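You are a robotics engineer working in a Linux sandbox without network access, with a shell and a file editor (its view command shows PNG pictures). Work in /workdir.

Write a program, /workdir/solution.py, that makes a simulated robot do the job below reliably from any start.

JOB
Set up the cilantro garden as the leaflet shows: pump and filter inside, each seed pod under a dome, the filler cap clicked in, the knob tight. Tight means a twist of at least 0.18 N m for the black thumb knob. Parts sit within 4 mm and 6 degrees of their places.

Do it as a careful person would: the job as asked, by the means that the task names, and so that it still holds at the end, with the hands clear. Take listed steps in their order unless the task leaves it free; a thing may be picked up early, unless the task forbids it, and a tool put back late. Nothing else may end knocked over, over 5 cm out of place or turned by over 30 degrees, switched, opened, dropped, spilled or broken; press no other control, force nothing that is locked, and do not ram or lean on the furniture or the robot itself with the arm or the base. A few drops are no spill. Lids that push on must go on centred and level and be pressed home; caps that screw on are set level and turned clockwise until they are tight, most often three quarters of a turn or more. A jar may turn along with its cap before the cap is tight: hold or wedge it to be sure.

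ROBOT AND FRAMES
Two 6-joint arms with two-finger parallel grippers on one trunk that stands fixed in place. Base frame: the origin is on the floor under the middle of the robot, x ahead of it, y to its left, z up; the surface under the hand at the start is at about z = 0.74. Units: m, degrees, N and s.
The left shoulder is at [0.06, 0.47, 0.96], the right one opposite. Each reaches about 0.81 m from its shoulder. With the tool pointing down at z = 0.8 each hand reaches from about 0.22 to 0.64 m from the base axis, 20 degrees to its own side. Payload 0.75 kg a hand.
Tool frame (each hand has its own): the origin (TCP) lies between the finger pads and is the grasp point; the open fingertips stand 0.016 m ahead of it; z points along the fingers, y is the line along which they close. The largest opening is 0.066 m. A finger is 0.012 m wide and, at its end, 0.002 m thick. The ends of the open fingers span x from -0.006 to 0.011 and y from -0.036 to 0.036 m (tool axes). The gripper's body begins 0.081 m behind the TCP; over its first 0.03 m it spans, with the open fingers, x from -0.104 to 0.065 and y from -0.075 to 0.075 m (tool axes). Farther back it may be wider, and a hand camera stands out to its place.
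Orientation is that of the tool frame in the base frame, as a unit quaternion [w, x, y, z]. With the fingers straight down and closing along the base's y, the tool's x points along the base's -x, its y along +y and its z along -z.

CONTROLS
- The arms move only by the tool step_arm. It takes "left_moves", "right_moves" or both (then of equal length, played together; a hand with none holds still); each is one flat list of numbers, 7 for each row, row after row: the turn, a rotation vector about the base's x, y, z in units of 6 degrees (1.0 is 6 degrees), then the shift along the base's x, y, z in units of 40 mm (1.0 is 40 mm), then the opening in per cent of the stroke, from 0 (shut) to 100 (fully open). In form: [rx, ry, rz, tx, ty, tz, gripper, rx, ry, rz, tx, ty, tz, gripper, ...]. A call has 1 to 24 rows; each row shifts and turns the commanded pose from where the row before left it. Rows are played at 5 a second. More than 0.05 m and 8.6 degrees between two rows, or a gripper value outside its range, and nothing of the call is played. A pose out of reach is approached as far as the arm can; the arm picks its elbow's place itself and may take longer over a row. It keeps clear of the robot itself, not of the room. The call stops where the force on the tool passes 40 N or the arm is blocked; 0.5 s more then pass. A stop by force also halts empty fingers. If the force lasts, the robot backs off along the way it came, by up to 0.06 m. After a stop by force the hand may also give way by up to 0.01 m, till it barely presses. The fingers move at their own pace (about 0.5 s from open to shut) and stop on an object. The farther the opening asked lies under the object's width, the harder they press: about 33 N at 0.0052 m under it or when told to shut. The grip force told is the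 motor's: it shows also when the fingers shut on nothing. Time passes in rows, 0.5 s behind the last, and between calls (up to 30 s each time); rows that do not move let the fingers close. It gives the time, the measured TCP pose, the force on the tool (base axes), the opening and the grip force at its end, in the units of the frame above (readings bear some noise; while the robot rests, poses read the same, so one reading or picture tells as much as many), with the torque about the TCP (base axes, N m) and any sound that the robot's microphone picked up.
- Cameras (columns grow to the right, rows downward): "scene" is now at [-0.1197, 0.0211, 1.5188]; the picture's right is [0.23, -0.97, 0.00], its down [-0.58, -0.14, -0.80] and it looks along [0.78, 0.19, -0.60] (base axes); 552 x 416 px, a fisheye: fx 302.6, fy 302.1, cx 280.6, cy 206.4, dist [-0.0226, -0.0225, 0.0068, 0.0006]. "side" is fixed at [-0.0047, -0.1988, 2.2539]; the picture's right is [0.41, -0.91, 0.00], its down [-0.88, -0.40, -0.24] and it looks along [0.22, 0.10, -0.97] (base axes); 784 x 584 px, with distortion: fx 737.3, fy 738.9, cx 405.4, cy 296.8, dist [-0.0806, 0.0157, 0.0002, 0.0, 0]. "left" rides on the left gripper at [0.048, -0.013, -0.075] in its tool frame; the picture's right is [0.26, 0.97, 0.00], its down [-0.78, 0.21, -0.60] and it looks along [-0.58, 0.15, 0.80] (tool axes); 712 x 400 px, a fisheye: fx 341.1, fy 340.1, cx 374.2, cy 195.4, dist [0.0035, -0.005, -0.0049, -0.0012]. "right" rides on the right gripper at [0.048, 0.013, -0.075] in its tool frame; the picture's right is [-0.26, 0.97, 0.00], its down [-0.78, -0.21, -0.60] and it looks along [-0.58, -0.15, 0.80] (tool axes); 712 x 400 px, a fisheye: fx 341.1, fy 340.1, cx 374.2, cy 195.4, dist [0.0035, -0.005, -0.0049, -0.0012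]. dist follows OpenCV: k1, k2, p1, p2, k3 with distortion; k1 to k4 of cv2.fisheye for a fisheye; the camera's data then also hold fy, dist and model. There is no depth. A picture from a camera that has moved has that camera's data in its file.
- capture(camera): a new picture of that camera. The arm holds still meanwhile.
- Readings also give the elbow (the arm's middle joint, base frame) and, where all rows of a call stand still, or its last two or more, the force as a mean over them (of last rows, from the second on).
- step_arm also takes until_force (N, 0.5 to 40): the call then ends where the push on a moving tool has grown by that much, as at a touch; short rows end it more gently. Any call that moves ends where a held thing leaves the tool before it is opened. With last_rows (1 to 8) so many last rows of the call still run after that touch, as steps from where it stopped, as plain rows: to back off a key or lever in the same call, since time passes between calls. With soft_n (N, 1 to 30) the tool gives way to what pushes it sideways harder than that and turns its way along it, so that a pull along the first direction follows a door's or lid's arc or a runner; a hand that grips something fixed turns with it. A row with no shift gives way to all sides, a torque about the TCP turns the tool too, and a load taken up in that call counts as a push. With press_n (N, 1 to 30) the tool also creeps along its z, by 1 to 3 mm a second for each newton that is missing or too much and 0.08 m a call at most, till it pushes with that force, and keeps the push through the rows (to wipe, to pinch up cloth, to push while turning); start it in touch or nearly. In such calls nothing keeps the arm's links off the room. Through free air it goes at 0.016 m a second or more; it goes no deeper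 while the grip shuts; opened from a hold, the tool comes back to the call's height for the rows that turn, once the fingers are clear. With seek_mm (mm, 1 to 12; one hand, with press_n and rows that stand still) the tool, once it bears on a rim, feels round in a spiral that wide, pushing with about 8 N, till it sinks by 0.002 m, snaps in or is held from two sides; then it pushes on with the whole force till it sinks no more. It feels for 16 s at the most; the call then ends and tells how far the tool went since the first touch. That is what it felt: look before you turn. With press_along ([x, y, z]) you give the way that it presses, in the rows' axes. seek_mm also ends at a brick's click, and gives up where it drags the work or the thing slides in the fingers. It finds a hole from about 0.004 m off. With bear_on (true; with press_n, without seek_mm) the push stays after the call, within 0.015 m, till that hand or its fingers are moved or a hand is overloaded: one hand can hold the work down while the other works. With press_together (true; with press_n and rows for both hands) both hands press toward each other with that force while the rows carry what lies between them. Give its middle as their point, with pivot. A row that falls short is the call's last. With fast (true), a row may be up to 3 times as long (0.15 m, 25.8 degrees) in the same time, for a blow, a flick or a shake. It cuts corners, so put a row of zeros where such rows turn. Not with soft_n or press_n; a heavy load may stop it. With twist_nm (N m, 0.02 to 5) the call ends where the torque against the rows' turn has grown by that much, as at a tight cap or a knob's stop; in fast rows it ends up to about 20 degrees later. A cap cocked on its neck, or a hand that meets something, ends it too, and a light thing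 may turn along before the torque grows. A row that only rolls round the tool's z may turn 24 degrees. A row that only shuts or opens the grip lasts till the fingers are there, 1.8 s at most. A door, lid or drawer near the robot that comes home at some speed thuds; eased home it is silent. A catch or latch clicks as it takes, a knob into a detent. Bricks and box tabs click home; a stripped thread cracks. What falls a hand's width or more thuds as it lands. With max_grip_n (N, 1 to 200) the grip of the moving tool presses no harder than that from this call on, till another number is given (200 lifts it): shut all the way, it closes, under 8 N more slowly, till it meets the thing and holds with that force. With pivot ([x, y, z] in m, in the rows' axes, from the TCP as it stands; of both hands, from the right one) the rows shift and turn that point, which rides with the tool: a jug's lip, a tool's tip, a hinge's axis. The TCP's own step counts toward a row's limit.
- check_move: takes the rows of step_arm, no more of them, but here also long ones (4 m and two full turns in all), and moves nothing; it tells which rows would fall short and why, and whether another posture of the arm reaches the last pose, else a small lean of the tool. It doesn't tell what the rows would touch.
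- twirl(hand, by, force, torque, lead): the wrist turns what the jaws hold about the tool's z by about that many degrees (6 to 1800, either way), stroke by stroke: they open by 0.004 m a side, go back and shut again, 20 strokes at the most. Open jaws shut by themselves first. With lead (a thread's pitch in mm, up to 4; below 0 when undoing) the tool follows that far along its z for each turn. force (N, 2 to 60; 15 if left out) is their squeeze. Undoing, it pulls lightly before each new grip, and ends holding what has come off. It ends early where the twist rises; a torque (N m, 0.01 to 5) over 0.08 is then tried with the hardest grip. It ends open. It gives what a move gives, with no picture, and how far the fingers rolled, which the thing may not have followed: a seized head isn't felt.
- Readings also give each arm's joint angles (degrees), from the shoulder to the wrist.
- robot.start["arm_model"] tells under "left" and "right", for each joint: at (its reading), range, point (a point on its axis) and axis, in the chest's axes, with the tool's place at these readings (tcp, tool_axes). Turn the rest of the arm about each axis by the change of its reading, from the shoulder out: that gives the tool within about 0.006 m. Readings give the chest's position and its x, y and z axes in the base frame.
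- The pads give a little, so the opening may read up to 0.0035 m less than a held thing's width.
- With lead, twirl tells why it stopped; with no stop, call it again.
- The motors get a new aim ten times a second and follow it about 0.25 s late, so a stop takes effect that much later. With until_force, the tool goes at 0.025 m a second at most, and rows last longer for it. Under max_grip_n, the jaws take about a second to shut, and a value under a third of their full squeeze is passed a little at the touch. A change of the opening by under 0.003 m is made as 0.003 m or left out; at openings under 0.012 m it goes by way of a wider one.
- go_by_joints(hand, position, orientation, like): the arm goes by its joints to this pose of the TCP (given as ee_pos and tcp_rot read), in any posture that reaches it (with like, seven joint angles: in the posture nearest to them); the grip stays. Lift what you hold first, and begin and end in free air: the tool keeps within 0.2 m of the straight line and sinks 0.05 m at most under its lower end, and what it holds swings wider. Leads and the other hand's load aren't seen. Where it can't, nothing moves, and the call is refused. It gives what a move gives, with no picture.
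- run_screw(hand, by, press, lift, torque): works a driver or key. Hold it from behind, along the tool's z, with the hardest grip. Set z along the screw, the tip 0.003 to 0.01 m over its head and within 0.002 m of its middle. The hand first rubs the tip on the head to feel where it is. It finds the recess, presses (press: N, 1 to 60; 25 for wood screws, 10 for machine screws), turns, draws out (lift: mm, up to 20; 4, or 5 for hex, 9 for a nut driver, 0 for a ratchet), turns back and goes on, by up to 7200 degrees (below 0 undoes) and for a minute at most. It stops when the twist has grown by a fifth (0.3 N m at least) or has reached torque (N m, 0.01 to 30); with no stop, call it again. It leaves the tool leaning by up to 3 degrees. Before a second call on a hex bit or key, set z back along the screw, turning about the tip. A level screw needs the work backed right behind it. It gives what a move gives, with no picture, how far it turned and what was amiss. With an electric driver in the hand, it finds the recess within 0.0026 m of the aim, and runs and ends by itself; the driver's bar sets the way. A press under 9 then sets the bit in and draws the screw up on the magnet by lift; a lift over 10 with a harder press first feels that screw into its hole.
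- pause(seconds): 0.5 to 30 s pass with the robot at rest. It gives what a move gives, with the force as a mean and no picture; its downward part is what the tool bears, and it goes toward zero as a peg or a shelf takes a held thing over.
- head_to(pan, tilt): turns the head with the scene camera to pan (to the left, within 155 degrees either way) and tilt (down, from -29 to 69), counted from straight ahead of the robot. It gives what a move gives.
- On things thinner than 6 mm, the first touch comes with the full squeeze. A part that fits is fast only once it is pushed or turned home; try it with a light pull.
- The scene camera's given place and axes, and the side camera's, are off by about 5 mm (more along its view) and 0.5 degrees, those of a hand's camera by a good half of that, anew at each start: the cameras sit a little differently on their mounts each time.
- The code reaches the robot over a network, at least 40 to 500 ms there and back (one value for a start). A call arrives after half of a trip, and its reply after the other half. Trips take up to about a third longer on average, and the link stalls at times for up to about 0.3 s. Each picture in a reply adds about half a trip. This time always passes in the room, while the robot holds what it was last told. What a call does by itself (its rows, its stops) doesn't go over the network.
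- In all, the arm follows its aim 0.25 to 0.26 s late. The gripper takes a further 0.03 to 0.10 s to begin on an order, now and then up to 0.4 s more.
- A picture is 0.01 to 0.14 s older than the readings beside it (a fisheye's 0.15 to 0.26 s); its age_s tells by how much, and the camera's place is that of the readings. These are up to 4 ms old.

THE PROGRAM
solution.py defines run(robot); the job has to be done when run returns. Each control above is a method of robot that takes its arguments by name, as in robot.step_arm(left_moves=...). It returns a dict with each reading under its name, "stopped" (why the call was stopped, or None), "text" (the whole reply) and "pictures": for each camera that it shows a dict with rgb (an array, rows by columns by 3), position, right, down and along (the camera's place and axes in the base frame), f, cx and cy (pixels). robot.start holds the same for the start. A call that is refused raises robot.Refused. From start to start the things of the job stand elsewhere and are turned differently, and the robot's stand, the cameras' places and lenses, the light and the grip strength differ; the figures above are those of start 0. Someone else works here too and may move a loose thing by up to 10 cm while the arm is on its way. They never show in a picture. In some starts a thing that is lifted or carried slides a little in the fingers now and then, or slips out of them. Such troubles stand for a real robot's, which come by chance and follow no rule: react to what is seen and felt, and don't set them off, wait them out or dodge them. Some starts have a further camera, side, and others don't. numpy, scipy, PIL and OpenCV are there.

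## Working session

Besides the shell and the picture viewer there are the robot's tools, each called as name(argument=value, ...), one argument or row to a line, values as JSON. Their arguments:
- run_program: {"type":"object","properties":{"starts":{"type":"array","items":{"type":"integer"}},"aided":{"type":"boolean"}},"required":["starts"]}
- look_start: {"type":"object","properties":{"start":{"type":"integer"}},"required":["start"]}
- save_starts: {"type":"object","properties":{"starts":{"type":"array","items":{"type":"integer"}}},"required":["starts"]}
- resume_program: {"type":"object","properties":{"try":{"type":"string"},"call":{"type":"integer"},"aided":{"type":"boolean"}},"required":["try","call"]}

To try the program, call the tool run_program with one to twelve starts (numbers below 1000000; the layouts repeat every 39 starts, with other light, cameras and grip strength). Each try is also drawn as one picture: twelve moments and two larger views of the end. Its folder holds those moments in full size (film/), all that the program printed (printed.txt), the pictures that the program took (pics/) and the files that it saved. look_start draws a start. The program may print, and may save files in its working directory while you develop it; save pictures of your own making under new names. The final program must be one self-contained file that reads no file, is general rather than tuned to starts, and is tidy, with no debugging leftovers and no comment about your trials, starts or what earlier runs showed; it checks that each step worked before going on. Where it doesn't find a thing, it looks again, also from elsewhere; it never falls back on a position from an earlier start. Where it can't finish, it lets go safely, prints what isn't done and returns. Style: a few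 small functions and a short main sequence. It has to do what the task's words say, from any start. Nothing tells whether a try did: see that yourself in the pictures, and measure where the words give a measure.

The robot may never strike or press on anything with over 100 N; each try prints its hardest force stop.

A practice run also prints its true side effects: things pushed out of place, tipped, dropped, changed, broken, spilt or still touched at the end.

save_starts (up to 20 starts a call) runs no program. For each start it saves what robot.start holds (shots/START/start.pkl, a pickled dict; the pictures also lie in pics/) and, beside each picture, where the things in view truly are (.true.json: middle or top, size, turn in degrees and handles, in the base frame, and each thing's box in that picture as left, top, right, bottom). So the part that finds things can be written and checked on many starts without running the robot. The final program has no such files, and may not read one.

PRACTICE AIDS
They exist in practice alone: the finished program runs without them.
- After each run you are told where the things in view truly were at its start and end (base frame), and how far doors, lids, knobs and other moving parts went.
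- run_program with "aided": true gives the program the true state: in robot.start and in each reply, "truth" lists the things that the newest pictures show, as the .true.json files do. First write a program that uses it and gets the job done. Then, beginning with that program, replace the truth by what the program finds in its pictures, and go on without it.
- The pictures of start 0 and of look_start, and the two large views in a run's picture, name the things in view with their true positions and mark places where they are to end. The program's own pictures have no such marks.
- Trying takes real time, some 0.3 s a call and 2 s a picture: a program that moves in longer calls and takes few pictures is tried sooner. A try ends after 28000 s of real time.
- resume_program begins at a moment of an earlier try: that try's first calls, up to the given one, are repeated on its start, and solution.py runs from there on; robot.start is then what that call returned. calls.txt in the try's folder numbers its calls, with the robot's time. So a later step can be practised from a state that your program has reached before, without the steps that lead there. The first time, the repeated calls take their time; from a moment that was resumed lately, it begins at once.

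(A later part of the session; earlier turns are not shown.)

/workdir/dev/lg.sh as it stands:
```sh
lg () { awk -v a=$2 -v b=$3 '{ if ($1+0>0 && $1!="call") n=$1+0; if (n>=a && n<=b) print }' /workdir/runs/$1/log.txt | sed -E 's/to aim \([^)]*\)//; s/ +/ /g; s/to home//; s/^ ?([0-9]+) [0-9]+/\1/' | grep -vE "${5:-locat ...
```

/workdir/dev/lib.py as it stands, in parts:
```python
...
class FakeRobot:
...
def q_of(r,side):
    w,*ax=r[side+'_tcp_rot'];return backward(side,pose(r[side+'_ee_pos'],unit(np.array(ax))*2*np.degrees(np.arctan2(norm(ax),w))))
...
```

```bash
cd /workdir/dev; . ~/.env; python - <<'E'
from lib import *
m=FakeRobot.start['arm_model']['left']
print(m)
print(q_of(FakeRobot.start,'left'),FakeRobot.start['left_joint angles'])
# extremes seen in readings
import re
lo=np.full(6,999.);hi=-lo
for f in glob.glob('../runs/03[16]*/spy.txt'):
    a=np.array([eval(x) for x in re.findall(r'_joint angles: (\[[^\]]*\])',open(f).read())]);lo=np.minimum(lo,a.min(0));hi=np.maximum(hi,a.max(0))
print(lo,hi)
E
grep -a -c "out of reach" ../runs/03[16]*/log.txt | grep -v ":0" | cut -c9-
```

```text
{'at': [52.73, 21.0, 0.0, 64.23, 0.0, 95.99, 52.37], 'range': [[-175.0, 175.0], [-104.0, 70.0], [0.0, 0.0], [2.0, 178.0], [-175.0, 175.0], [-105.0, 126.0], [-175.0, 175.0]], 'point': [[0.06, 0.47, -0.048], [0.06, 0.47, 0.0], [0.06, 0.47, 0.0], [0.1588, 0.3402, 0.2587], [0.2795, 0.1816, 0.2754], [0.3398, 0.1023, 0.2837], [0.3385, 0.1041, 0.179]], 'axis': [[0.0, 0.0, -1.0], [0.7958, 0.6056, 0.0], [0.0, 0.0, 0.0], [0.7958, 0.6056, 0.0], [-0.6035, 0.793, -0.0832], [0.7958, 0.6056, 0.0], [0.0129, -0.0169, 0.9998]], 'slides': [False, False, False, False, False, False, False], 'tcp': [0.3373, 0.1057, 0.084], 'tool_axes': [[-0.9999, 0.0054, 0.0122], [0.0056, 0.9998, 0.0168], [-0.0121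, 0.0169, -0.9998]]}
[-52.7451  21.0782  64.0985   0.0812  96.0601 -52.3936] [52.7, 21.0, 0.0, 64.2, 0.0, 96.0, 52.4]
031_start39/log.txt:1
031_start43/log.txt:1
031_start44/log.txt:1
031_start46/log.txt:1
031_start86/log.txt:2
036_start14/log.txt:1
036_start16/log.txt:18
036_start82/log.txt:3
036_start89/log.txt:4Traceback (most recent call last):
  File "<stdin>", line 9, in <module>
ValueError: operands could not be broadcast together with shapes (6,) (7,) 
```

```bash
cd /workdir/dev; . lg.sh; n=$(grep -a "===== filter" ../runs/036_start15/log.txt | head -1 | awk '{print $1}'); lg 036_start15 $n $((n+95)) 120 "route"; echo; n=$(grep -a "===== pump" ../runs/036_start17/log.txt | head -1 | awk '{print $1}'); lg 036_start17 110 260 110 "route|locate tank|over"
```

```text
153 locate pump share 0.76 [0.5 0.2 -1.3 | -0.3 -0.7 -0.5]
153 locate tank share 0.82 [-0.0 -0.1 -0.3 | -0.1 0.1 0.0]
153 seat pump (-0.2 0.6 -0.9 | 0.8 -0.2 -0.5) 1.0
153 step ===== filter cpu 61
153 plan filter <398 564 740 y7 l0> cost 2.6 ('left', '<401 564 781 y-173 l180>', 0.034)
156 locate filter share 0.98 [-0.3 0.2 0.3 | -0.0 -0.1 0.1]
160 grip filter left gap 33.1 grip 15.6 [-0.7 -0.1 -0.1 | -0.0 0.1 -0.2]
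165 hold filter share 0.95 [-0.1 3.6 1.1 | 8.2 0.5 0.5]
165 locate tank share 0.86 [0.4 -0.2 -0.2 | 0.1 -0.0 0.0]
169 over filter  (0.7 0.7 17.4 | 5.7 -8.7 -0.1) gap 33.1 F [-0.7 1.5 -1.9] 
170 in filter  (2.9 0.1 7.7 | 0.3 -0.7 -0.0) gap 33.1 F [-2.4 2.8 10.7] 
171 in filter  (7.3 0.4 4.1 | 0.5 -1.6 0.1) gap 33.1 F [ 0.07 -4.45 13.56] 
174 hold filter share 0.52 [-0.9 1.8 2.9 | 1.4 1.1 -0.1]
174 locate tank share 0.87 [0.1 -0.5 -0.3 | 0.1 0.0 0.1]
178 over filter  (2.3 -2.4 20.9 | -5.7 -9.5 0.0) gap 33.1 F [ 2.7 -8.9 0.4] 
179 in filter  (2.3 -0.2 7.5 | 0.1 -0.3 0.1) gap 33.1 F [-2.4 -1. 11.8] 
180 in filter  (6.6 -0.1 1.2 | 0.4 -1.0 -0.4) gap 33.1 F [ 2.19 -9.77 14.07] 
186 locate filter share 0.58 [-0.5 -6.5 1.6 | 0.8 1.4 -1.1]
186 locate tank share 0.88 [0.2 -0.1 -0.2 | 0.1 0.0 -0.1]
186 seat filter (6.4 -0.8 1.9 | -1.3 0.8 -1.0) 6.9
189 locate filter share 0.59 [1.4 -5.9 2.3 | 0.8 -1.7 1.1]
189 locate tank share 0.81 [0.3 -0.3 -0.4 | 0.0 0.1 -0.1]
189 seat filter (5.7 1.0 2.7 | 1.8 0.8 1.2) 6.6
192 locate filter share 0.58 [1.8 -6.1 2.1 | 0.8 -2.6 2.4]
192 locate tank share 0.84 [0.2 -0.2 -0.2 | 0.0 0.1 -0.1]
192 seat filter (5.9 1.4 2.3 | 2.7 0.7 2.5) 6.6
Trouble: the filter does not sit right
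195 locate tank share 0.61 [1.1 -0.3 0.1 | 0.0 -0.0 0.1]
195 map 22 things
195 step ===== filter cpu 65
195 plan filter <300 -1 755 y-86 l3> cost 1000.0 None
195 aside filter <300 -1 755 y-86 l3> <444 120 740 y0 l0> left
199 locate filter share 0.26 [1.9 -1.1 0.0 | 0.0 -0.0 -0.8]
Trouble: the filter is not where it was
202 locate tank share 0.60 [0.3 -0.3 0.1 | 0.0 -0.0 0.1]
211 found filter <297 20 763 y-89 l90> 0.21
243 found filter <296 20 763 y-88 l90> 0.24

117 pull [25.8 12.0 0.3 | 0.4 -0.4 2.0] gap 5.9 F [8.1 1.3 1. ] 
123 plan pump <271 256 740 y-10 l0> cost 0.8 ('left', '<270 253 773 y80 l180>', 0.044)
126 locate pump share 0.89 [-0.0 -0.7 0.3 | -0.2 0.0 0.1]
130 grip pump left gap 43.0 grip 32.9 [-0.8 -0.7 0.5 | 0.0 0.2 0.1]
134 hold pump share 0.59 [-1.1 0.1 0.4 | 0.4 0.5 0.1]
139 in pump  (-0.6 -0.8 0.2 | 0.0 0.1 -0.0) gap 43.0 F [ 0.2 -0.4 1. ] 
140 in pump  (-0.1 -0.4 -0.9 | -0.1 -0.1 -0.0) gap 43.0 F [-1. 0.98 15.33] 
146 locate pump share 0.66 [0.3 0.5 -0.9 | -0.1 -0.5 -0.5]
146 seat pump (-0.5 0.3 -1.2 | 0.4 0.1 -0.7) 1.3
146 step ===== filter cpu 60
146 plan filter <376 598 740 y94 l0> cost 2.6 ('left', '<376 601 781 y-86 l180>', 0.034)
150 locate filter share 0.95 [-0.3 -0.4 -0.3 | 0.1 0.0 -0.4]
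155 grip filter left gap 33.4 grip 12.4 [1.1 -0.6 -0.8 | 0.1 0.0 0.2]
160 hold filter share 0.27 [-0.6 0.1 -0.3 | 0.2 0.2 0.0]
165 in filter  (2.4 1.1 -4.5 | 0.5 -0.8 -0.1) gap 33.4 F [ 0.7 -12. 4.3] 
166 in filter  (3.3 1.7 -10.6 | 0.6 -0.9 -0.0) gap 33.4 F [-1.13 -9.77 12.41] 
169 hold filter share 0.54 [0.2 -2.9 -2.1 | 7.0 -1.4 -0.6]
174 in filter  (-1.4 5.4 -2.0 | 0.6 -0.9 -0.5) gap 33.4 F [-1.1 -9.2 5.7] 
175 in filter  (-1.8 6.4 -6.8 | 0.6 -0.6 -0.8) gap 33.2 F [ 1.65 -12.31 11.2 ] 
178 hold filter share 0.57 [0.0 -1.1 -0.4 | -0.3 -0.1 0.1]
183 in filter  (3.5 2.9 -1.9 | 0.4 -1.0 -0.4) gap 33.4 F [-1.8 3.6 -0.3] 
184 in filter  (2.4 2.6 -8.1 | 0.1 -0.6 -0.3) gap 33.2 F [ 1.93 -2.11 4.31] 
187 hold filter share 0.49 [-0.1 -0.1 0.1 | -0.1 0.2 0.1]
191 in filter  (2.1 2.9 -1.2 | 0.6 -0.5 0.0) gap 33.4 F [ 0.4 -0.6 1.1] 
192 in filter  (3.1 4.3 -9.0 | 0.7 -0.6 -0.0) gap 33.4 F [ 0.53 -3.23 2.3 ] 
195 hold filter share 0.49 [-0.0 0.0 -0.0 | 0.0 0.0 0.0]
200 in filter  (3.7 0.9 0.4 | 0.1 -0.4 0.6) gap 33.4 F [-1.3 2.5 0.3] 
201 in filter  (1.7 4.3 -7.3 | 0.4 -0.0 -0.1) gap 33.2 F [ 1.32 -2.23 3.41] 
204 hold filter share 0.50 [-0.1 -0.0 0.1 | 0.1 0.2 0.0]
209 in filter  (1.2 0.5 0.5 | 0.1 -0.1 -0.0) gap 33.4 F [-0.6 1.1 0.4] 
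210 in filter  (4.1 3.3 -9.2 | 0.4 -0.3 -0.3) gap 33.4 F [-0.17 -0.71 1.52] 
Trouble: the filter did not go in
216 hold filter share 0.60 [0.1 -0.1 0.1 | -0.1 -0.0 -0.1]
224 map 22 things
224 step ===== filter cpu 66
224 pulls ((0.055-0.0571j), 0) <320 52 740 y-97 l0> <314 29 740 y-90 l0> <314 29 740 y-90 l0> [] right
233 pull [-0.2 2.6 -1.2 | 0.3 0.4 -0.6] gap 5.9 F [ 3.7 7.6 -6.9] 
239 plan filter <377 597 740 y-0 l0> cost 2.6 ('left', '<380 597 781 y180 l180>', 0.034)
242 locate filter share 0.52 [-4.1 -0.3 -0.3 | 0.2 0.0 -0.3]
245 grip filter left gap 0.0 grip 9.1 [-2.2 -0.8 -0.9 | -0.3 0.2 0.2]
Trouble: the fingers missed the filter
258 found filter <402 598 750 y178 l90> 0.71
```

```bash
cd /workdir/dev; . ~/.env; python sh.py 036_start15 156 165 174 186 036_start17:150 160 169 216 s=1 k=2; grep -a -A1 -E "^(155|156|157|158|159) " ../runs/036_start17/spy.txt | grep -a -o -E "^[0-9]+ [0-9.]+ .*\}|left_finger_gap: [0-9.]*|left_grip_force: [0-9.]*|heard[^|]*"
```

```text
155 273.2 real 4.6 step_arm {'left_moves': 1, 'max_grip_n': 15}
left_finger_gap: 0.0334
left_grip_force: 12.4
156 274.7 real 4.3 step_arm {'left_moves': 4}
left_finger_gap: 0.0334
left_grip_force: 12.3
157 280.3 real 17.3 step_arm {'left_moves': 24}
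left_finger_gap: 0.0334
left_grip_force: 12.9
158 281.4 real 3.1 step_arm {'left_moves': 2}
left_finger_gap: 0.0336
left_grip_force: 13.7
159 282.5 real 3.0 pause {'seconds': 0.5}
left_finger_gap: 0.0334
left_grip_force: 12.3
```

View /workdir/tmp/m.png

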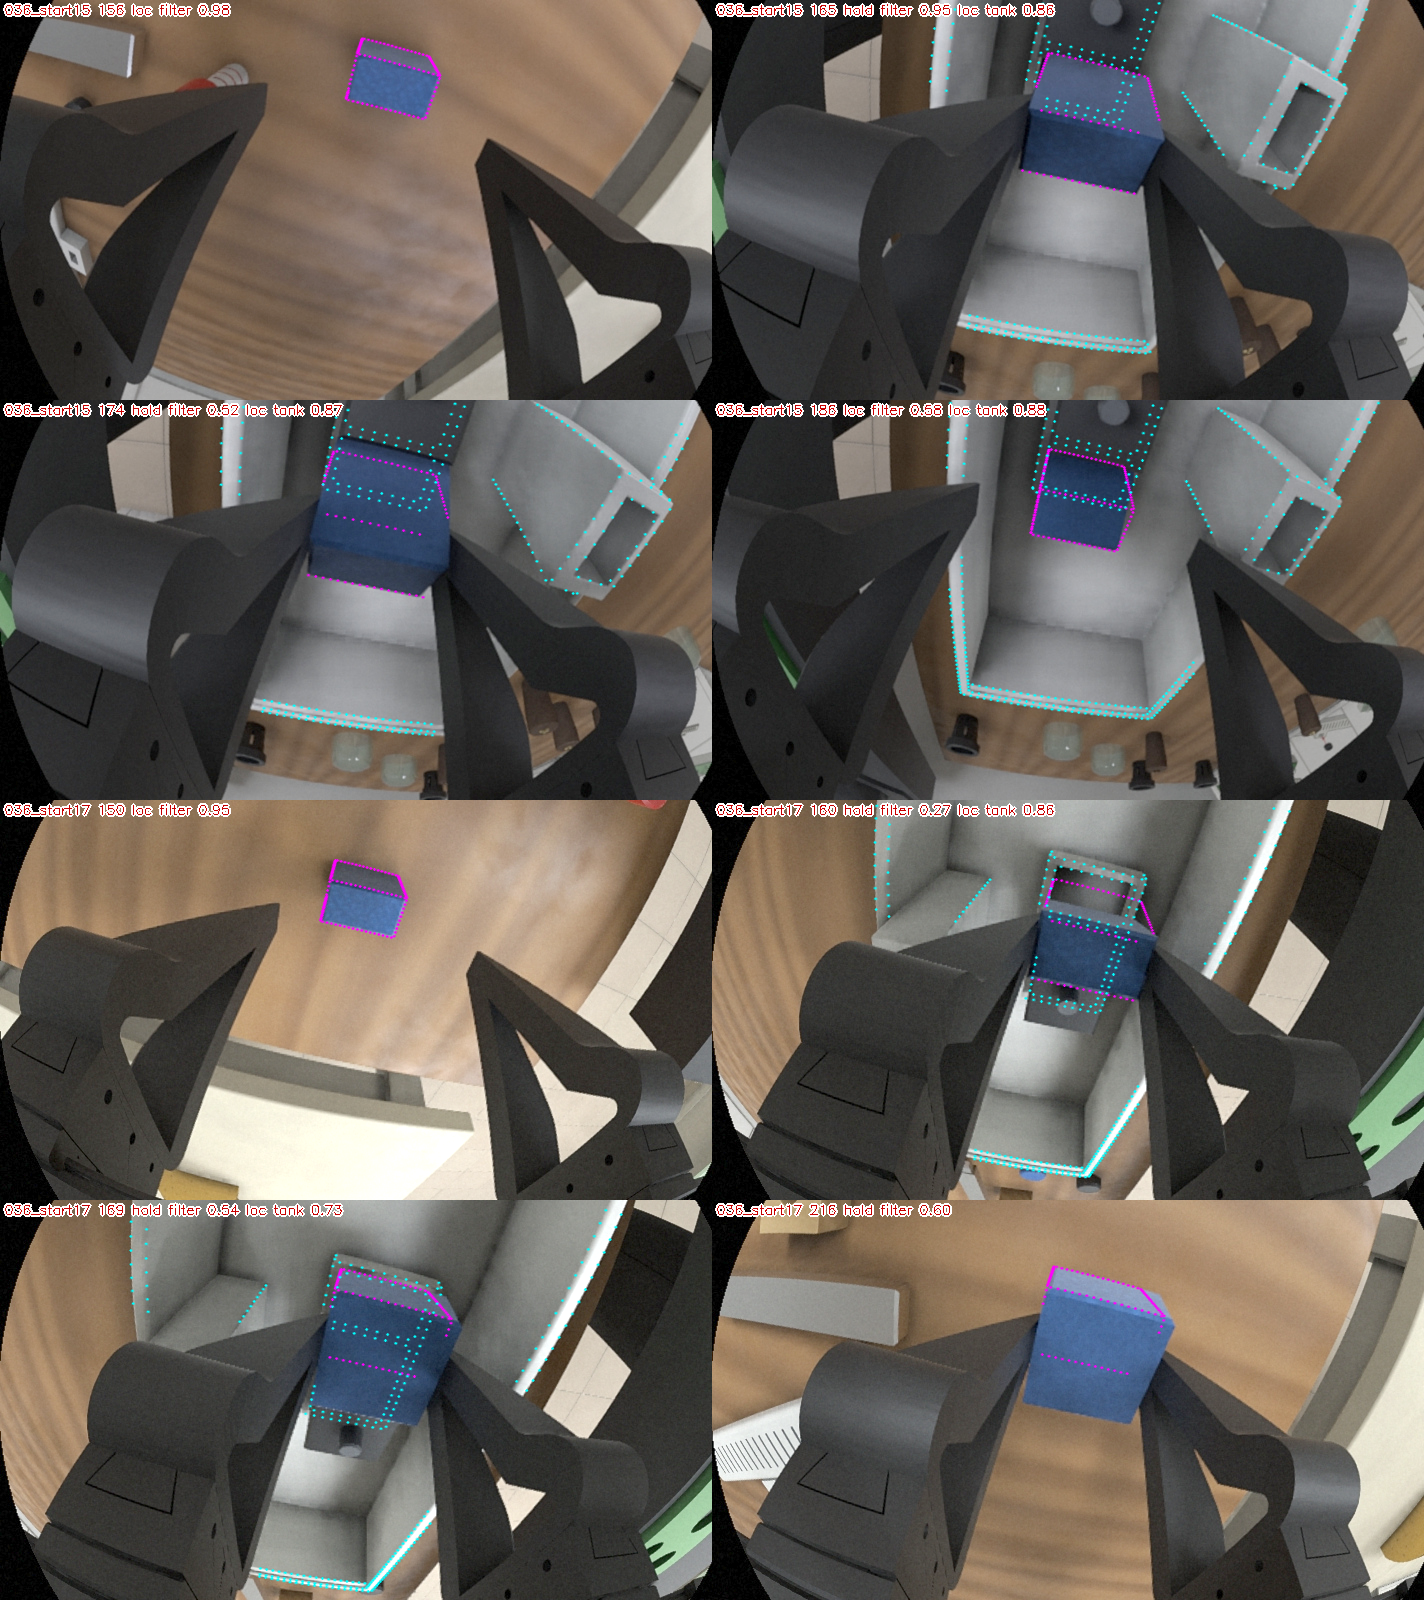

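```bash
cd /workdir/runs; for k in dome gauge; do for d in 036_start*; do grep -a -E "^ *[0-9]+ +[0-9]+ (in|grip|hold) +$k" $d/log.txt | sed -E 's/.*grip +[a-z]+ (.)[a-z]* gap.*/\n  G\1/; s/.*hold +[a-z]+ share ([0-9.]+) \[([^|]*)\|.*/h\1/; s/ *([0-9]+) .*to home \(([^|]*) \|.*F \[.* ([-0-9.]+) *\].*/(\2 F\3)/' | tr '\n' ' ' | sed "s/  G/\n${d#036_start} /g"; done; done | grep -v "^ *$" | cut -c1-260
```

```text
15 r h0.54  
16 r h0.48 (2.2 0.7 0.5 F1.2) (1.9 0.5 0.0 F4.79)  
16 r h0.62 (2.8 -1.9 8.9 F6.4) h0.64 (1.5 1.9 1.1 F4.) (1.6 1.7 0.2 F5.91)  
16 r h0.58 (-2.1 0.0 -0.8 F1.1) (-2.2 -0.1 -2.4 F3.4)  
16 r h0.73  
16 r h0.50 (-0.5 -1.7 9.0 F0.) h0.53 (2.3 -0.4 9.6 F3.1) h0.42 (-1.3 -0.8 3.4 F-0.9) (-0.4 -0.7 1.5 F3.62)  
17 r h0.56  
17 r h0.62 (-0.3 -1.1 0.5 F-0.1) (0.8 0.0 -0.7 F5.21)  
17 r h0.55 (0.8 -1.1 0.4 F2.5) (0.6 -0.1 0.3 F2.72)  
17 r h0.69 (-1.3 -2.0 -1.3 F3.) (-0.9 -2.0 -1.4 F8.03)  
18 r h0.62 (-1.6 -2.3 5.6 F0.1) (-1.6 -2.2 2.3 F4.17)  
18 r h0.67 (-1.0 0.5 -0.8 F3.2) (-1.4 2.0 -0.6 F6.11)  
18 r h0.48 (-1.1 1.9 -0.0 F2.9) (-1.1 1.8 -0.2 F4.73)  
18 r h0.46 (4.4 -7.8 9.1 F5.2) h0.59 (2.7 -1.0 8.1 F7.8) h0.54 (-2.0 0.7 0.5 F3.2) (0.5 1.8 0.4 F5.69)  
81 r h0.62 (0.6 1.3 2.3 F0.5) (-0.4 -0.3 0.7 F4.54)  
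81 r h0.53 (0.2 -1.7 0.6 F0.8) (0.4 -0.6 -1.2 F2.87)  
81 r h0.49 (-0.3 -2.8 1.4 F4.1) (-0.7 -2.9 0.3 F6.58)  
81 r h0.57 (-1.2 0.0 5.6 F1.2) (-2.1 0.3 -0.3 F1.48)  
82 r h0.49  
82 r h0.46 (-0.8 0.2 4.1 F-1.4) (-0.2 -0.2 1.5 F0.9)  
82 r h0.59 (-0.1 1.7 0.5 F1.4) (0.3 1.5 -0.1 F4.67)  
82 r h0.49 (6.0 6.6 9.5 F7.3) h0.49 (-0.2 1.2 1.5 F1.8) (0.1 -0.1 -0.4 F5.39)  
82 r h0.64 (-1.0 1.4 8.9 F3.4) h0.65 (-2.1 0.9 9.4 F1.1) h0.59 (-2.0 0.7 9.5 F2.2) h0.56 (-0.3 4.3 10.2 F2.) h0.59 (-1.3 1.8 9.5 F1.7) h0.59 (-3.7 7.2 10.2 F2.) h0.65  
82 r h0.51 (-0.7 1.8 8.4 F5.7) h0.61 (-1.0 -0.0 0.9 F6.4) (-0.6 0.5 0.6 F6.64)  
89 r h0.60  
89 r h0.65 (0.5 4.2 14.6 F15.9) h0.38 (7.7 1.5 15.6 F11.7) h0.36 (7.9 -0.2 14.5 F9.3) h0.45 (8.9 -1.9 16.5 F3.3) h0.58 (9.1 -0.8 17.2 F4.7) h0.34 (2.2 5.4 20.0 F12.1) h0.40  
89 r h0.65 (1.3 -0.7 2.1 F1.3) (1.0 -0.9 -0.3 F1.73)  
89 r h0.72 (-1.2 -0.9 2.6 F0.5) (-1.2 -0.5 0.9 F1.22)  
89 r h0.57 (0.3 -0.1 0.7 F6.2) (1.3 -0.3 0.9 F4.92)  
89 r h0.43 (-2.1 -2.0 0.5 F2.5) (-2.0 -1.9 0.5 F6.11)  
14 l h0.89  
16 l h0.90 (0.3 2.0 31.6 F1.8) (-0.1 1.3 2.3 F1.34)  
18 l h0.84 (-0.5 0.0 34.0 F1.2) (0.0 -0.3 5.5 F1.68)  
19 l h0.93  
81 l h0.77  
81 l h0.85 (-2.2 6.0 41.0 F9.8) h0.83 (0.5 -0.8 34.5 F0.5) (0.1 -2.1 3.3 F1.03)  
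82 l h0.88 (-0.3 0.1 34.5 F2.6) (-0.6 0.3 4.5 F1.55)  
89 l h0.93 (3.8 2.9 40.5 F9.6) h0.90 (-1.7 -8.3 40.6 F7.7) h0.88 (-5.0 -7.3 40.3 F8.7) h0.85 (-0.8 3.3 27.9 F0.6) (-1.1 3.1 0.9 F8.29) 
```

```bash
cd /workdir/runs; grep -a -B9 -A8 "pod is not seen" 036_start89/log.txt | cut -c1-140 | sed -E 's/to aim \([^)]*\)//; s/ +/ /g'; for s in 14 79 82; do grep -a -B3 "tank is not where" 036_start$s/log.txt | cut -c1-110| sed -E 's/ +/ /g'; done
```

```text
 352 547 locate deck share 0.88 [-0.5 -1.1 -0.2 | -0.1 -0.0 -0.1]
 356 552 over pod to home (3.0 0.4 42.2 | 0.5 0.0 0.1) gap 23.9 F [-2.3 -5.4 -1.3] 
 358 556 in pod to home (1.7 -1.4 14.9 | -0.7 -0.3 0.1) gap 23.1 F [-1.25 -0.59 2.43] 
 363 561 locate pod share 0.38 [-0.2 4.8 0.4 | -1.0 0.0 0.0]
 363 561 locate deck share 0.80 [-0.1 0.8 0.6 | 0.0 -0.1 0.0]
 366 564 locate pod share 0.34 [1.3 1.3 -0.3 | -0.2 0.4 -0.1]
 366 564 locate deck share 0.69 [-0.4 -0.4 0.1 | -0.2 0.0 0.1]
 369 567 locate pod share 0.40 [0.3 -0.1 0.5 | -0.0 -0.1 -0.1]
 369 567 locate deck share 0.82 [-0.6 -0.6 -0.5 | -0.1 -0.1 -0.0]
Trouble: the pod is not seen in its place
 370 568 route rise 0.00 bow 0.00 clear 0.076 beyond 4
 372 573 locate tank share 0.72 [-1.4 0.2 -0.3 | -0.0 -0.0 0.2]
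 382 592 locate pod share 0.31 [0.8 1.6 0.3 | -0.3 0.4 -0.0]
 382 592 locate pod share 0.41 [3.4 4.7 1.8 | -0.8 -1.2 -0.0]
 382 592 locate pod share 0.33 [-1.3 1.9 0.7 | -0.2 0.0 -0.0]
 382 592 map 22 things
 382 592 step ===== pod cpu 80
 382 592 plan pod <462 -475 740 y0 l0> cost 2.6 ('right', '<465 -475 787 y-180 l180>', 0.0255)
 209 389 peek [0. 0. 0.] 0.22
 212 392 hold deck share 0.89 [0.0 0.0 0.0 | -0.0 0.0 -0.0]
 212 392 locate tank share 0.00 [0.0 0.0 0.0 | 0.0 0.0 -0.0]
Trouble: the tank is not where it was
 233 416 peek [0. 0. 0.] 0.30
 236 420 hold deck share 0.87 [0.0 -0.0 0.0 | 0.0 0.1 -0.0]
 236 420 locate tank share 0.00 [0.0 0.0 0.0 | 0.0 0.0 -0.0]
Trouble: the tank is not where it was
--
 262 462 peek [0. 0. 0.] 0.22
 265 465 hold deck share 0.83 [-0.1 0.0 -0.1 | 0.0 -0.0 -0.0]
 265 465 locate tank share 0.14 [0.1 0.0 0.0 | -0.0 0.0 0.2]
Trouble: the tank is not where it was
 184 302 peek [0. 0. 0.] 0.22
 187 304 hold deck share 0.85 [-0.0 -0.0 0.0 | 0.0 0.0 0.0]
 187 304 locate tank share 0.00 [0.0 0.0 0.0 | 0.0 0.0 0.0]
Trouble: the tank is not where it was
```

```bash
cd /workdir/dev; ls; wc -l src/*; cat src/1* src/2*
```

```text
a.py
base.py
build.py
calib.py
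cam.py
crops.py
dimfit.py
dims.py
dry.py
e.py
ed.py
fake.py
fing.py
fing2.py
fitdims.py
harness.py
lg.sh
lib.py
plot.py
replay.py
sh.py
shapes.py
src
stat.py
t1.py
t2.py
t3.py
t4.py
t5.py
t6.py
t7.py
t8.py
tries.py
vis.py
why.py
x.py
x_dome.py
x_lamp.py
  140 src/1_geometry.py
  106 src/2_parts.py
  217 src/3_vision.py
  204 src/4_arm.py
  333 src/5_world.py
  487 src/6_moves.py
  146 src/7_tank.py
  122 src/8_main.py
 1755 total
"""Sets up the cilantro garden. Lengths are in m (shapes in mm), angles in degrees, poses are 4 x 4."""
import itertools

import cv2
import numpy as np
from numpy.linalg import inv, norm

TABLE = 0.74


# ---------------------------------------------------------------- geometry

def pose(at=(0, 0, 0), turn=(0, 0, 0)):
    T = np.eye(4)
    T[:3, :3], T[:3, 3] = cv2.Rodrigues(np.radians(np.array(turn, float)))[0], at
    return T


def spin(axis, angles):
    """Turns about one axis, for one angle or an array of them."""
    a, (i, j) = np.radians(angles), ((1, 2), (2, 0), (0, 1))[axis]
    T = np.tile(np.eye(4), np.shape(a) + (1, 1))
    T[..., i, i] = T[..., j, j] = np.cos(a)
    T[..., j, i], T[..., i, j] = np.sin(a), -np.sin(a)
    return T


def twist(x):
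    return pose(x[:3], x[3:])


def untwist(T):
    axis = np.array([T[2, 1] - T[1, 2], T[0, 2] - T[2, 0], T[1, 0] - T[0, 1]])
    return np.r_[T[:3, 3], unit(axis) * np.degrees(np.arctan2(norm(axis), np.trace(T[:3, :3]) - 1))]


def apply(T, points):
    return np.asarray(points) @ T[:3, :3].T + T[:3, 3]


def unit(v):
    return v / (norm(v, axis=-1, keepdims=True) + 1e-15)


def raised(T, height):
    return pose((0, 0, height)) @ T


def backed(T, way):
    return T @ pose((0, 0, -way))


def heading(T):
    return np.degrees(np.arctan2(T[..., 1, 0], T[..., 0, 0]))


def lean(T):
    return np.degrees(np.arccos(np.clip(T[..., 2, 2], -1, 1)))


def grid(*axes):
    return np.stack(np.meshgrid(*axes, indexing="ij"), -1).reshape(-1, len(axes))


def box(x, y, z0, z1, length, width, solid=True):
    return False, solid, x, y, z0, z1, length / 2, width / 2


def cone(x, y, z0, z1, bottom, top=None, solid=True):
    return True, solid, x, y, z0, z1, bottom / 2, (top or bottom) / 2


class Shape:
    """A solid made of boxes and cones that are added in turn, or cut away together with all above them."""

    def __init__(self, *pieces, step=2.0, smooth=False):
        self.pieces, self.step, self.smooth = pieces, step, smooth
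        self.hulls = [self.creases(*piece)[0] / 1000 for piece in pieces if piece[1]]
        points, ways = np.hstack([self.creases(*piece) for piece in pieces])
        across = np.where(np.abs(ways[:, 2:]) > 0.5, [1.0, 0, 0], [0, 0, 1.0])[:, None]
        turns = (np.arange(8)[:, None] + 0.5) * np.pi / 4
        around = across * np.cos(turns) + np.cross(ways[:, None], across) * np.sin(turns)
        inside = self.distance((points[:, None] + 0.3 * around) / 1000) < 0
        keep = (inside.sum(1) > 0) & (inside.sum(1) < (5 if smooth else 4))
        self.points, self.ways = points[keep] / 1000, ways[keep]
        self.outward = -unit((around * inside[..., None]).sum(1))[keep]
        self.low, self.high = self.points.min(0), self.points.max(0)
        cells = grid(*(np.linspace(a, b, int((b - a) / max(0.0018, step / 2500)) + 2) for a, b in zip(self.low, self.high)))
        self.skin = cells[np.abs(self.distance(cells) + 0.0006) < 0.0011]
        self.middle = self.skin.mean(0)
        self.radius = norm(self.points - self.middle, axis=1).max()

    def creases(self, is_round, _, x, y, z0, z1, a, b):
        """Points on the edges of one piece, and the ways those edges run."""
        edges = []
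        for z, r in ((z0, a), (z1, b)) if is_round else ():
            t = np.linspace(0, 2 * np.pi, int(2 * np.pi * r / self.step) + 8, endpoint=False)
            edges.append([np.c_[x + r * np.cos(t), y + r * np.sin(t), z + 0 * t], np.c_[-np.sin(t), np.cos(t), 0 * t]])
        half = np.array([a, b, (z1 - z0) / 2])
        for axis in () if is_round else range(3):
            count = max(1, int(2 * half[axis] / self.step))
            spots = np.roll(grid((2 * np.arange(count) + 1) / count - 1, (-1, 1), (-1, 1)), axis, 1)
            edges.append([[x, y, (z0 + z1) / 2] + half * spots, 0 * spots + np.eye(3)[axis]])
        return np.hstack(edges)

    def distance(self, points):
        X, Y, Z = np.moveaxis(np.asarray(points, np.float32) * 1000, -1, 0)
        out = np.full(X.shape, 1e4, np.float32)
        for is_round, solid, x, y, z0, z1, a, b in self.pieces:
            if is_round:
                d = np.sqrt((X - x) ** 2 + (Y - y) ** 2) - (a + (b - a) * np.clip((Z - z0) / (z1 - z0), 0, 1))
            else:
                d = np.maximum(np.abs(X - x) - a, np.abs(Y - y) - b)
            d = np.maximum(d, (np.maximum(z0 - Z, Z - z1) if solid else z0 - Z) - 0.001)
            out = np.minimum(out, d) if solid else np.maximum(out, -d)
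        return out / 1000

    def blocks(self, points, ways):
        steps = np.geomspace(0.0008, min(0.16, 2 * self.radius), 56)[:, None]
        return (self.distance(points[:, None] + ways[:, None] * steps) < -1e-4).any(1)

    def outline(self, eye):
        """The edges and the cones' flanks that an eye sees: points, and the ways they run."""
        edges = [[self.points, self.ways, self.outward]]
        for is_round, solid, x, y, z0, z1, a, b in self.pieces:
            e = eye * 1000 - [x, y, z0]
            cos = (a + (b - a) / (z1 - z0) * e[2]) / np.hypot(e[0], e[1])
            for sign in (-1, 1) if is_round and solid and abs(cos) < 1 else ():
                t = np.arctan2(e[1], e[0]) + sign * np.arccos(cos)
                out, count = np.array([np.cos(t), np.sin(t), 0]), max(1, int((z1 - z0) / self.step))
                flank = (b - a) * out + [0, 0, z1 - z0]
                spots = ([x, y, z0] + a * out + flank * (np.arange(count)[:, None] + 0.5) / count) / 1000
                edges.append([spots, 0 * spots + unit(flank), 0 * spots + out])
        points, ways, outward = np.hstack(edges)
        hidden = self.blocks(points + outward * 1e-4, unit(eye - points))
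        if self.smooth:
            hidden |= self.blocks(points + outward * 1e-4, unit(points - eye)) & (points[:, 2] > 0)
        return points[~hidden], ways[~hidden]


# ---------------------------------------------------------------- the parts

class Kind:
    """A kind of part; all figures are in mm, in its own frame.

    It looks the same at folds turns about its z, and can lie at the turns rests (usually at the first). It belongs
    at homes on the part of the kind on, sinks by depth into its seat, is pushed with push (N) and is let go drop
    above home, or by leeway higher. A grip is a point, the heading of the fingers there (0: they close along y) and the width."""

    def __init__(self, name, colours, folds, shape, on=None, homes=((0, 0, 0),), grips=(), depth=0, push=1.5, drop=0,
                 leeway=2.5, entries=(), squeeze=200, rests=((0, 0, 0),)):
        self.name, self.colours, self.shape, self.on = name, colours.split(), shape, on
        self.turns = spin(2, np.arange(folds) * 360 / folds)
        self.rests = [raised(T, -apply(T, shape.points)[:, 2].min()) for T in (pose(turn=turn) for turn in rests)]
        self.homes = [pose(np.array(home) / 1000) for home in homes]
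        self.depth, self.drop, self.leeway = depth / 1000, drop / 1000, leeway / 1000
        self.push, self.squeeze, self.entries = push, squeeze, entries
        self.grips = [(pose(np.array(at) / 1000, (0, 0, yaw + flip)), width / 1000)
                      for *at, yaw, width in grips for flip in (0, 180)[:1 + folds % 2]]


def tipping(angle):
    """The rests of a round part: upright, on its flank at this angle, and upside down."""
    return (0, 0, 0), (angle, 0, 0), (180, 0, 0)


def moves(pivot, tilts, *steps):
    """Poses and the force at each. A step is a shift, a share of the tilts that lower +x and +y about pivot, and a force."""
    pivot, turn = pose((*np.array(pivot) / 1000, 0)), np.array([-tilts[1], tilts[0], 0])
    return [(pose(np.array(shift) / 1000) @ pivot @ pose(turn=turn * share) @ inv(pivot), np.array(force))
            for shift, share, force in steps]


def entry(height, corner, tilts, aside=2.2, firm=1.2):
    """The way into a close fit that begins at this height above home.

    The part dips one corner in, clear of the walls by aside (below 0 for a hole that goes over a peg), slides
    that corner against the walls with the force firm, and comes upright along them."""
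    way = np.sign(corner) * np.sign(aside)
    return moves(corner, tilts, *(((*(-way * abs(aside) * clear), max(0, height - sunk)), tilt, (*(way * across), -downward))
                                  for sunk, clear, tilt, across, downward in (
        (-3, 1, 1, 0, 0), (3, 1, 1, 0, 0), (3.5, -0.3, 1, firm, 0.5), (5, 0, 0, 0.7 * firm, 1.5), (6, 0, 0, 0, 2))))


def sideways(steps, edge, height):
    """An entry along y instead of downward, with the part's edge at this y ahead and at this height."""
    frame = pose((0, edge / 1000, 0), (90, 0, 0))
    return [(raised(frame @ T @ inv(frame), height / 1000), frame[:3, :3] @ force) for T, force in steps]


# Tilted so, with the top of its hole against the stud, the lamp has the bottom of its hole in line with the tenon.
OVER_TENON = moves((0, 0), (14, 11), ((3, 0, 22), 1, (0.7, 1.2, 0)), ((3.2, 0, 14.5), 1, (0.7, 1.5, 0)), ((0, 0, 14), 1, (-2, 1.3, 0)),
                   ((0, 0, 11), 0.5, (-2, 0, -1)), ((0, 0, 10), 0, (-1.3, 0, -1.5)), ((0, 0, 9), 0, (0, 0, -2)))
OVER_STUD = moves((0, 0), (0, 0), ((0, 0, 35), 0, (0, 0, 0)), ((0, 0, 23), 0, (0, 0, -0.5)))
ROUND = 24
MIRRORS = np.array([np.diag([x, y, 1.0, 1.0]) for x in (1, -1) for y in (1, -1)])
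FACES = (0, 0, 0), (90, 0, 0), (0, 90, 0)
HOLES = (116, -116, 60, -60)
TANK = Kind("tank", "white clear", 1, Shape(
    box(0, 0, 0, 68, 304, 119.6), box(0, 0, 66, 68, 293.4, 109, False), box(0, 0, 13, 66, 281.4, 109, False),
    box(0, 43, 13, 80, 38, 23), box(0, 44.1, 42, 80, 27, 14.7, False), box(0, -15, 13, 24, 76, 42),
    box(-12, -15, 13, 24, 45, 35, False), box(24, -15, 13, 24, 21, 35, False), step=4))
PUMP = Kind("pump", "dark", 2, Shape(box(0, 0, 0, 33, 44, 34), cone(0, 0, 33, 43.5, 9)),
            TANK, [(-12, -15, 13)], [(0, 0, z, *how) for z in (22, 27) for how in ((0, 34), (90, 44))], depth=11, push=6,
            entries=[entry(11, (22, 17), (5.5, 7))], rests=FACES)
FILTER = Kind("filter", "blue", 2, Shape(box(0, 0, 0, 37.3, 20, 34)),
              TANK, [(24, -15, 13)], [(0, 0, z, *how) for z in (24, 30) for how in ((0, 34), (90, 20))], depth=11, push=6,
              entries=[entry(11, (10, 17), (9, 6))], squeeze=15, rests=FACES)
DECK = Kind("deck", "green", 1, Shape(
    box(0, 0, 0, 7.7, 291, 107), box(0, -7.5, 7.7, 29.3, 13, 48), box(0, 50, 0, 7.7, 40, 40, False),
    *(cone(x, 8, 0, 7.7, 34.6, solid=False) for x in HOLES),
    cone(-88, -35, 0, 7.7, 16.8, solid=False), cone(88, -35, 0, 7.7, 21.6, solid=False), step=3),
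    TANK, [(0, 0, 66)], [(0, -1, z, 90, 14) for z in (17.5, 20)], depth=14, push=6,
    entries=[sideways(entry(22, (20, 0), (12, 0), -2.5), 53.5, 7), entry(2, (145.5, 53.5), (1, 2.5), 2)])
BASKET = Kind("basket", "dark", ROUND, Shape(
    cone(0, 0, 0, 34, 25, 33.4), cone(0, 0, 34, 43.8, 41), cone(0, 0, 4, 43.8, 20, 27.8, False)),
    DECK, [(x, 8, -26.3) for x in HOLES], [(0, 0, 36, 0, 41)], depth=34, drop=8, leeway=4, squeeze=20, rests=tipping(77))
POD = Kind("pod", "brown", ROUND, Shape(cone(0, 0, 0, 46.3, 20.6, 26.2)),
           DECK, [(x, 8, -22.7) for x in HOLES], [(0, 0, 36, 0, 25.5)], depth=40, drop=13, leeway=4, squeeze=15,
           rests=tipping(86.5))
DOME = Kind("dome", "clear", ROUND, Shape(
    cone(0, 0, 0, 27, 48), cone(0, 0, 27, 31, 48, 43.5), cone(0, 0, 31, 35, 43.5, 32), cone(0, 0, 35, 37.7, 32, 15),
    smooth=True), DECK, [(x, 8, 7.7) for x in HOLES], [(0, 0, 16, 0, 47.5)], depth=16, drop=1, leeway=5, squeeze=15,
    entries=[entry(10, (22, 0), (14, 0), -4, 3)], rests=tipping(90))
GAUGE = Kind("gauge", "red", ROUND, Shape(cone(0, 0, 0, 41, 16), cone(0, 0, 41, 55, 24)),
             DECK, [(-88, -35, -33.3)], [(0, 0, 46, 0, 24)], depth=41, drop=5, leeway=4, entries=[entry(41, (8, 0), (16, 0), 3, 2.2)],
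             rests=tipping(84.5))
CAP = Kind("cap", "blue", ROUND, Shape(cone(0, 0, 0, 8, 20), cone(0, 0, 8, 19, 28.2)),
           DECK, [(88, -35, 0.5)], [(0, 0, 15, 0, 28)], depth=7.5, push=22, entries=[entry(7.2, (10, 0), (10, 0), 2.5, 2.2)],
           rests=tipping(90))
POST = Kind("post", "white clear", 2, Shape(
    box(0, 0, 0, 150, 26.2, 14), box(0, 0, 150, 163.5, 18.2, 10), cone(0, 0, 163.5, 179, 5.5), step=3),
    TANK, [(0, 44.1, 42)], [(0, y, z, 90, 26) for y in (-1.5, 1.5) for z in (90, 110)] + [(0, 0, 100, 0, 14)],
    depth=38, push=6, entries=[entry(38, (13.1, 7), (7, 10))], rests=FACES[1:])
LAMP = Kind("lamp", "white", 1, Shape(
    box(0, -41.5, 0, 11, 250, 51), box(0, -0.85, 0, 14.5, 44, 30.3), box(0, 0, 0, 14.5, 19.1, 11.2, False), step=2.5),
    POST, [(0, 0, 150)], [(0, -5, 8.5, 90, 44), (-40, -41.5, 8, 0, 51), (40, -41.5, 8, 0, 51)], depth=29, push=6,
    entries=[OVER_STUD, OVER_TENON])
KNOB = Kind("knob", "dark", ROUND, Shape(cone(0, 0, 0, 5, 21), cone(0, 0, 5, 15.5, 30)),
            LAMP, [(0, 0, 14.5)], [(-2.5, 0, 8.5, 0, 30)], depth=15, push=3, leeway=9, rests=tipping(90))
BLOCK = Kind("block", "tan", 4, Shape(box(0, 0, 0, 24, 44, 44), cone(0, 0, 3, 24, 18, solid=False)))
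PLATE = Kind("plate", "", 1, Shape(box(0, 0, 0, 53, 360, 1200), step=50))
KINDS = [(DECK,), (TANK,), (LAMP,), (POST,), (GAUGE,), (FILTER, CAP), (PUMP, BASKET, KNOB), (POD,), (DOME,), (BLOCK,)]
STEPS = [PUMP, FILTER, DECK, BASKET, POD, DOME, GAUGE, CAP, POST, LAMP, KNOB]
```

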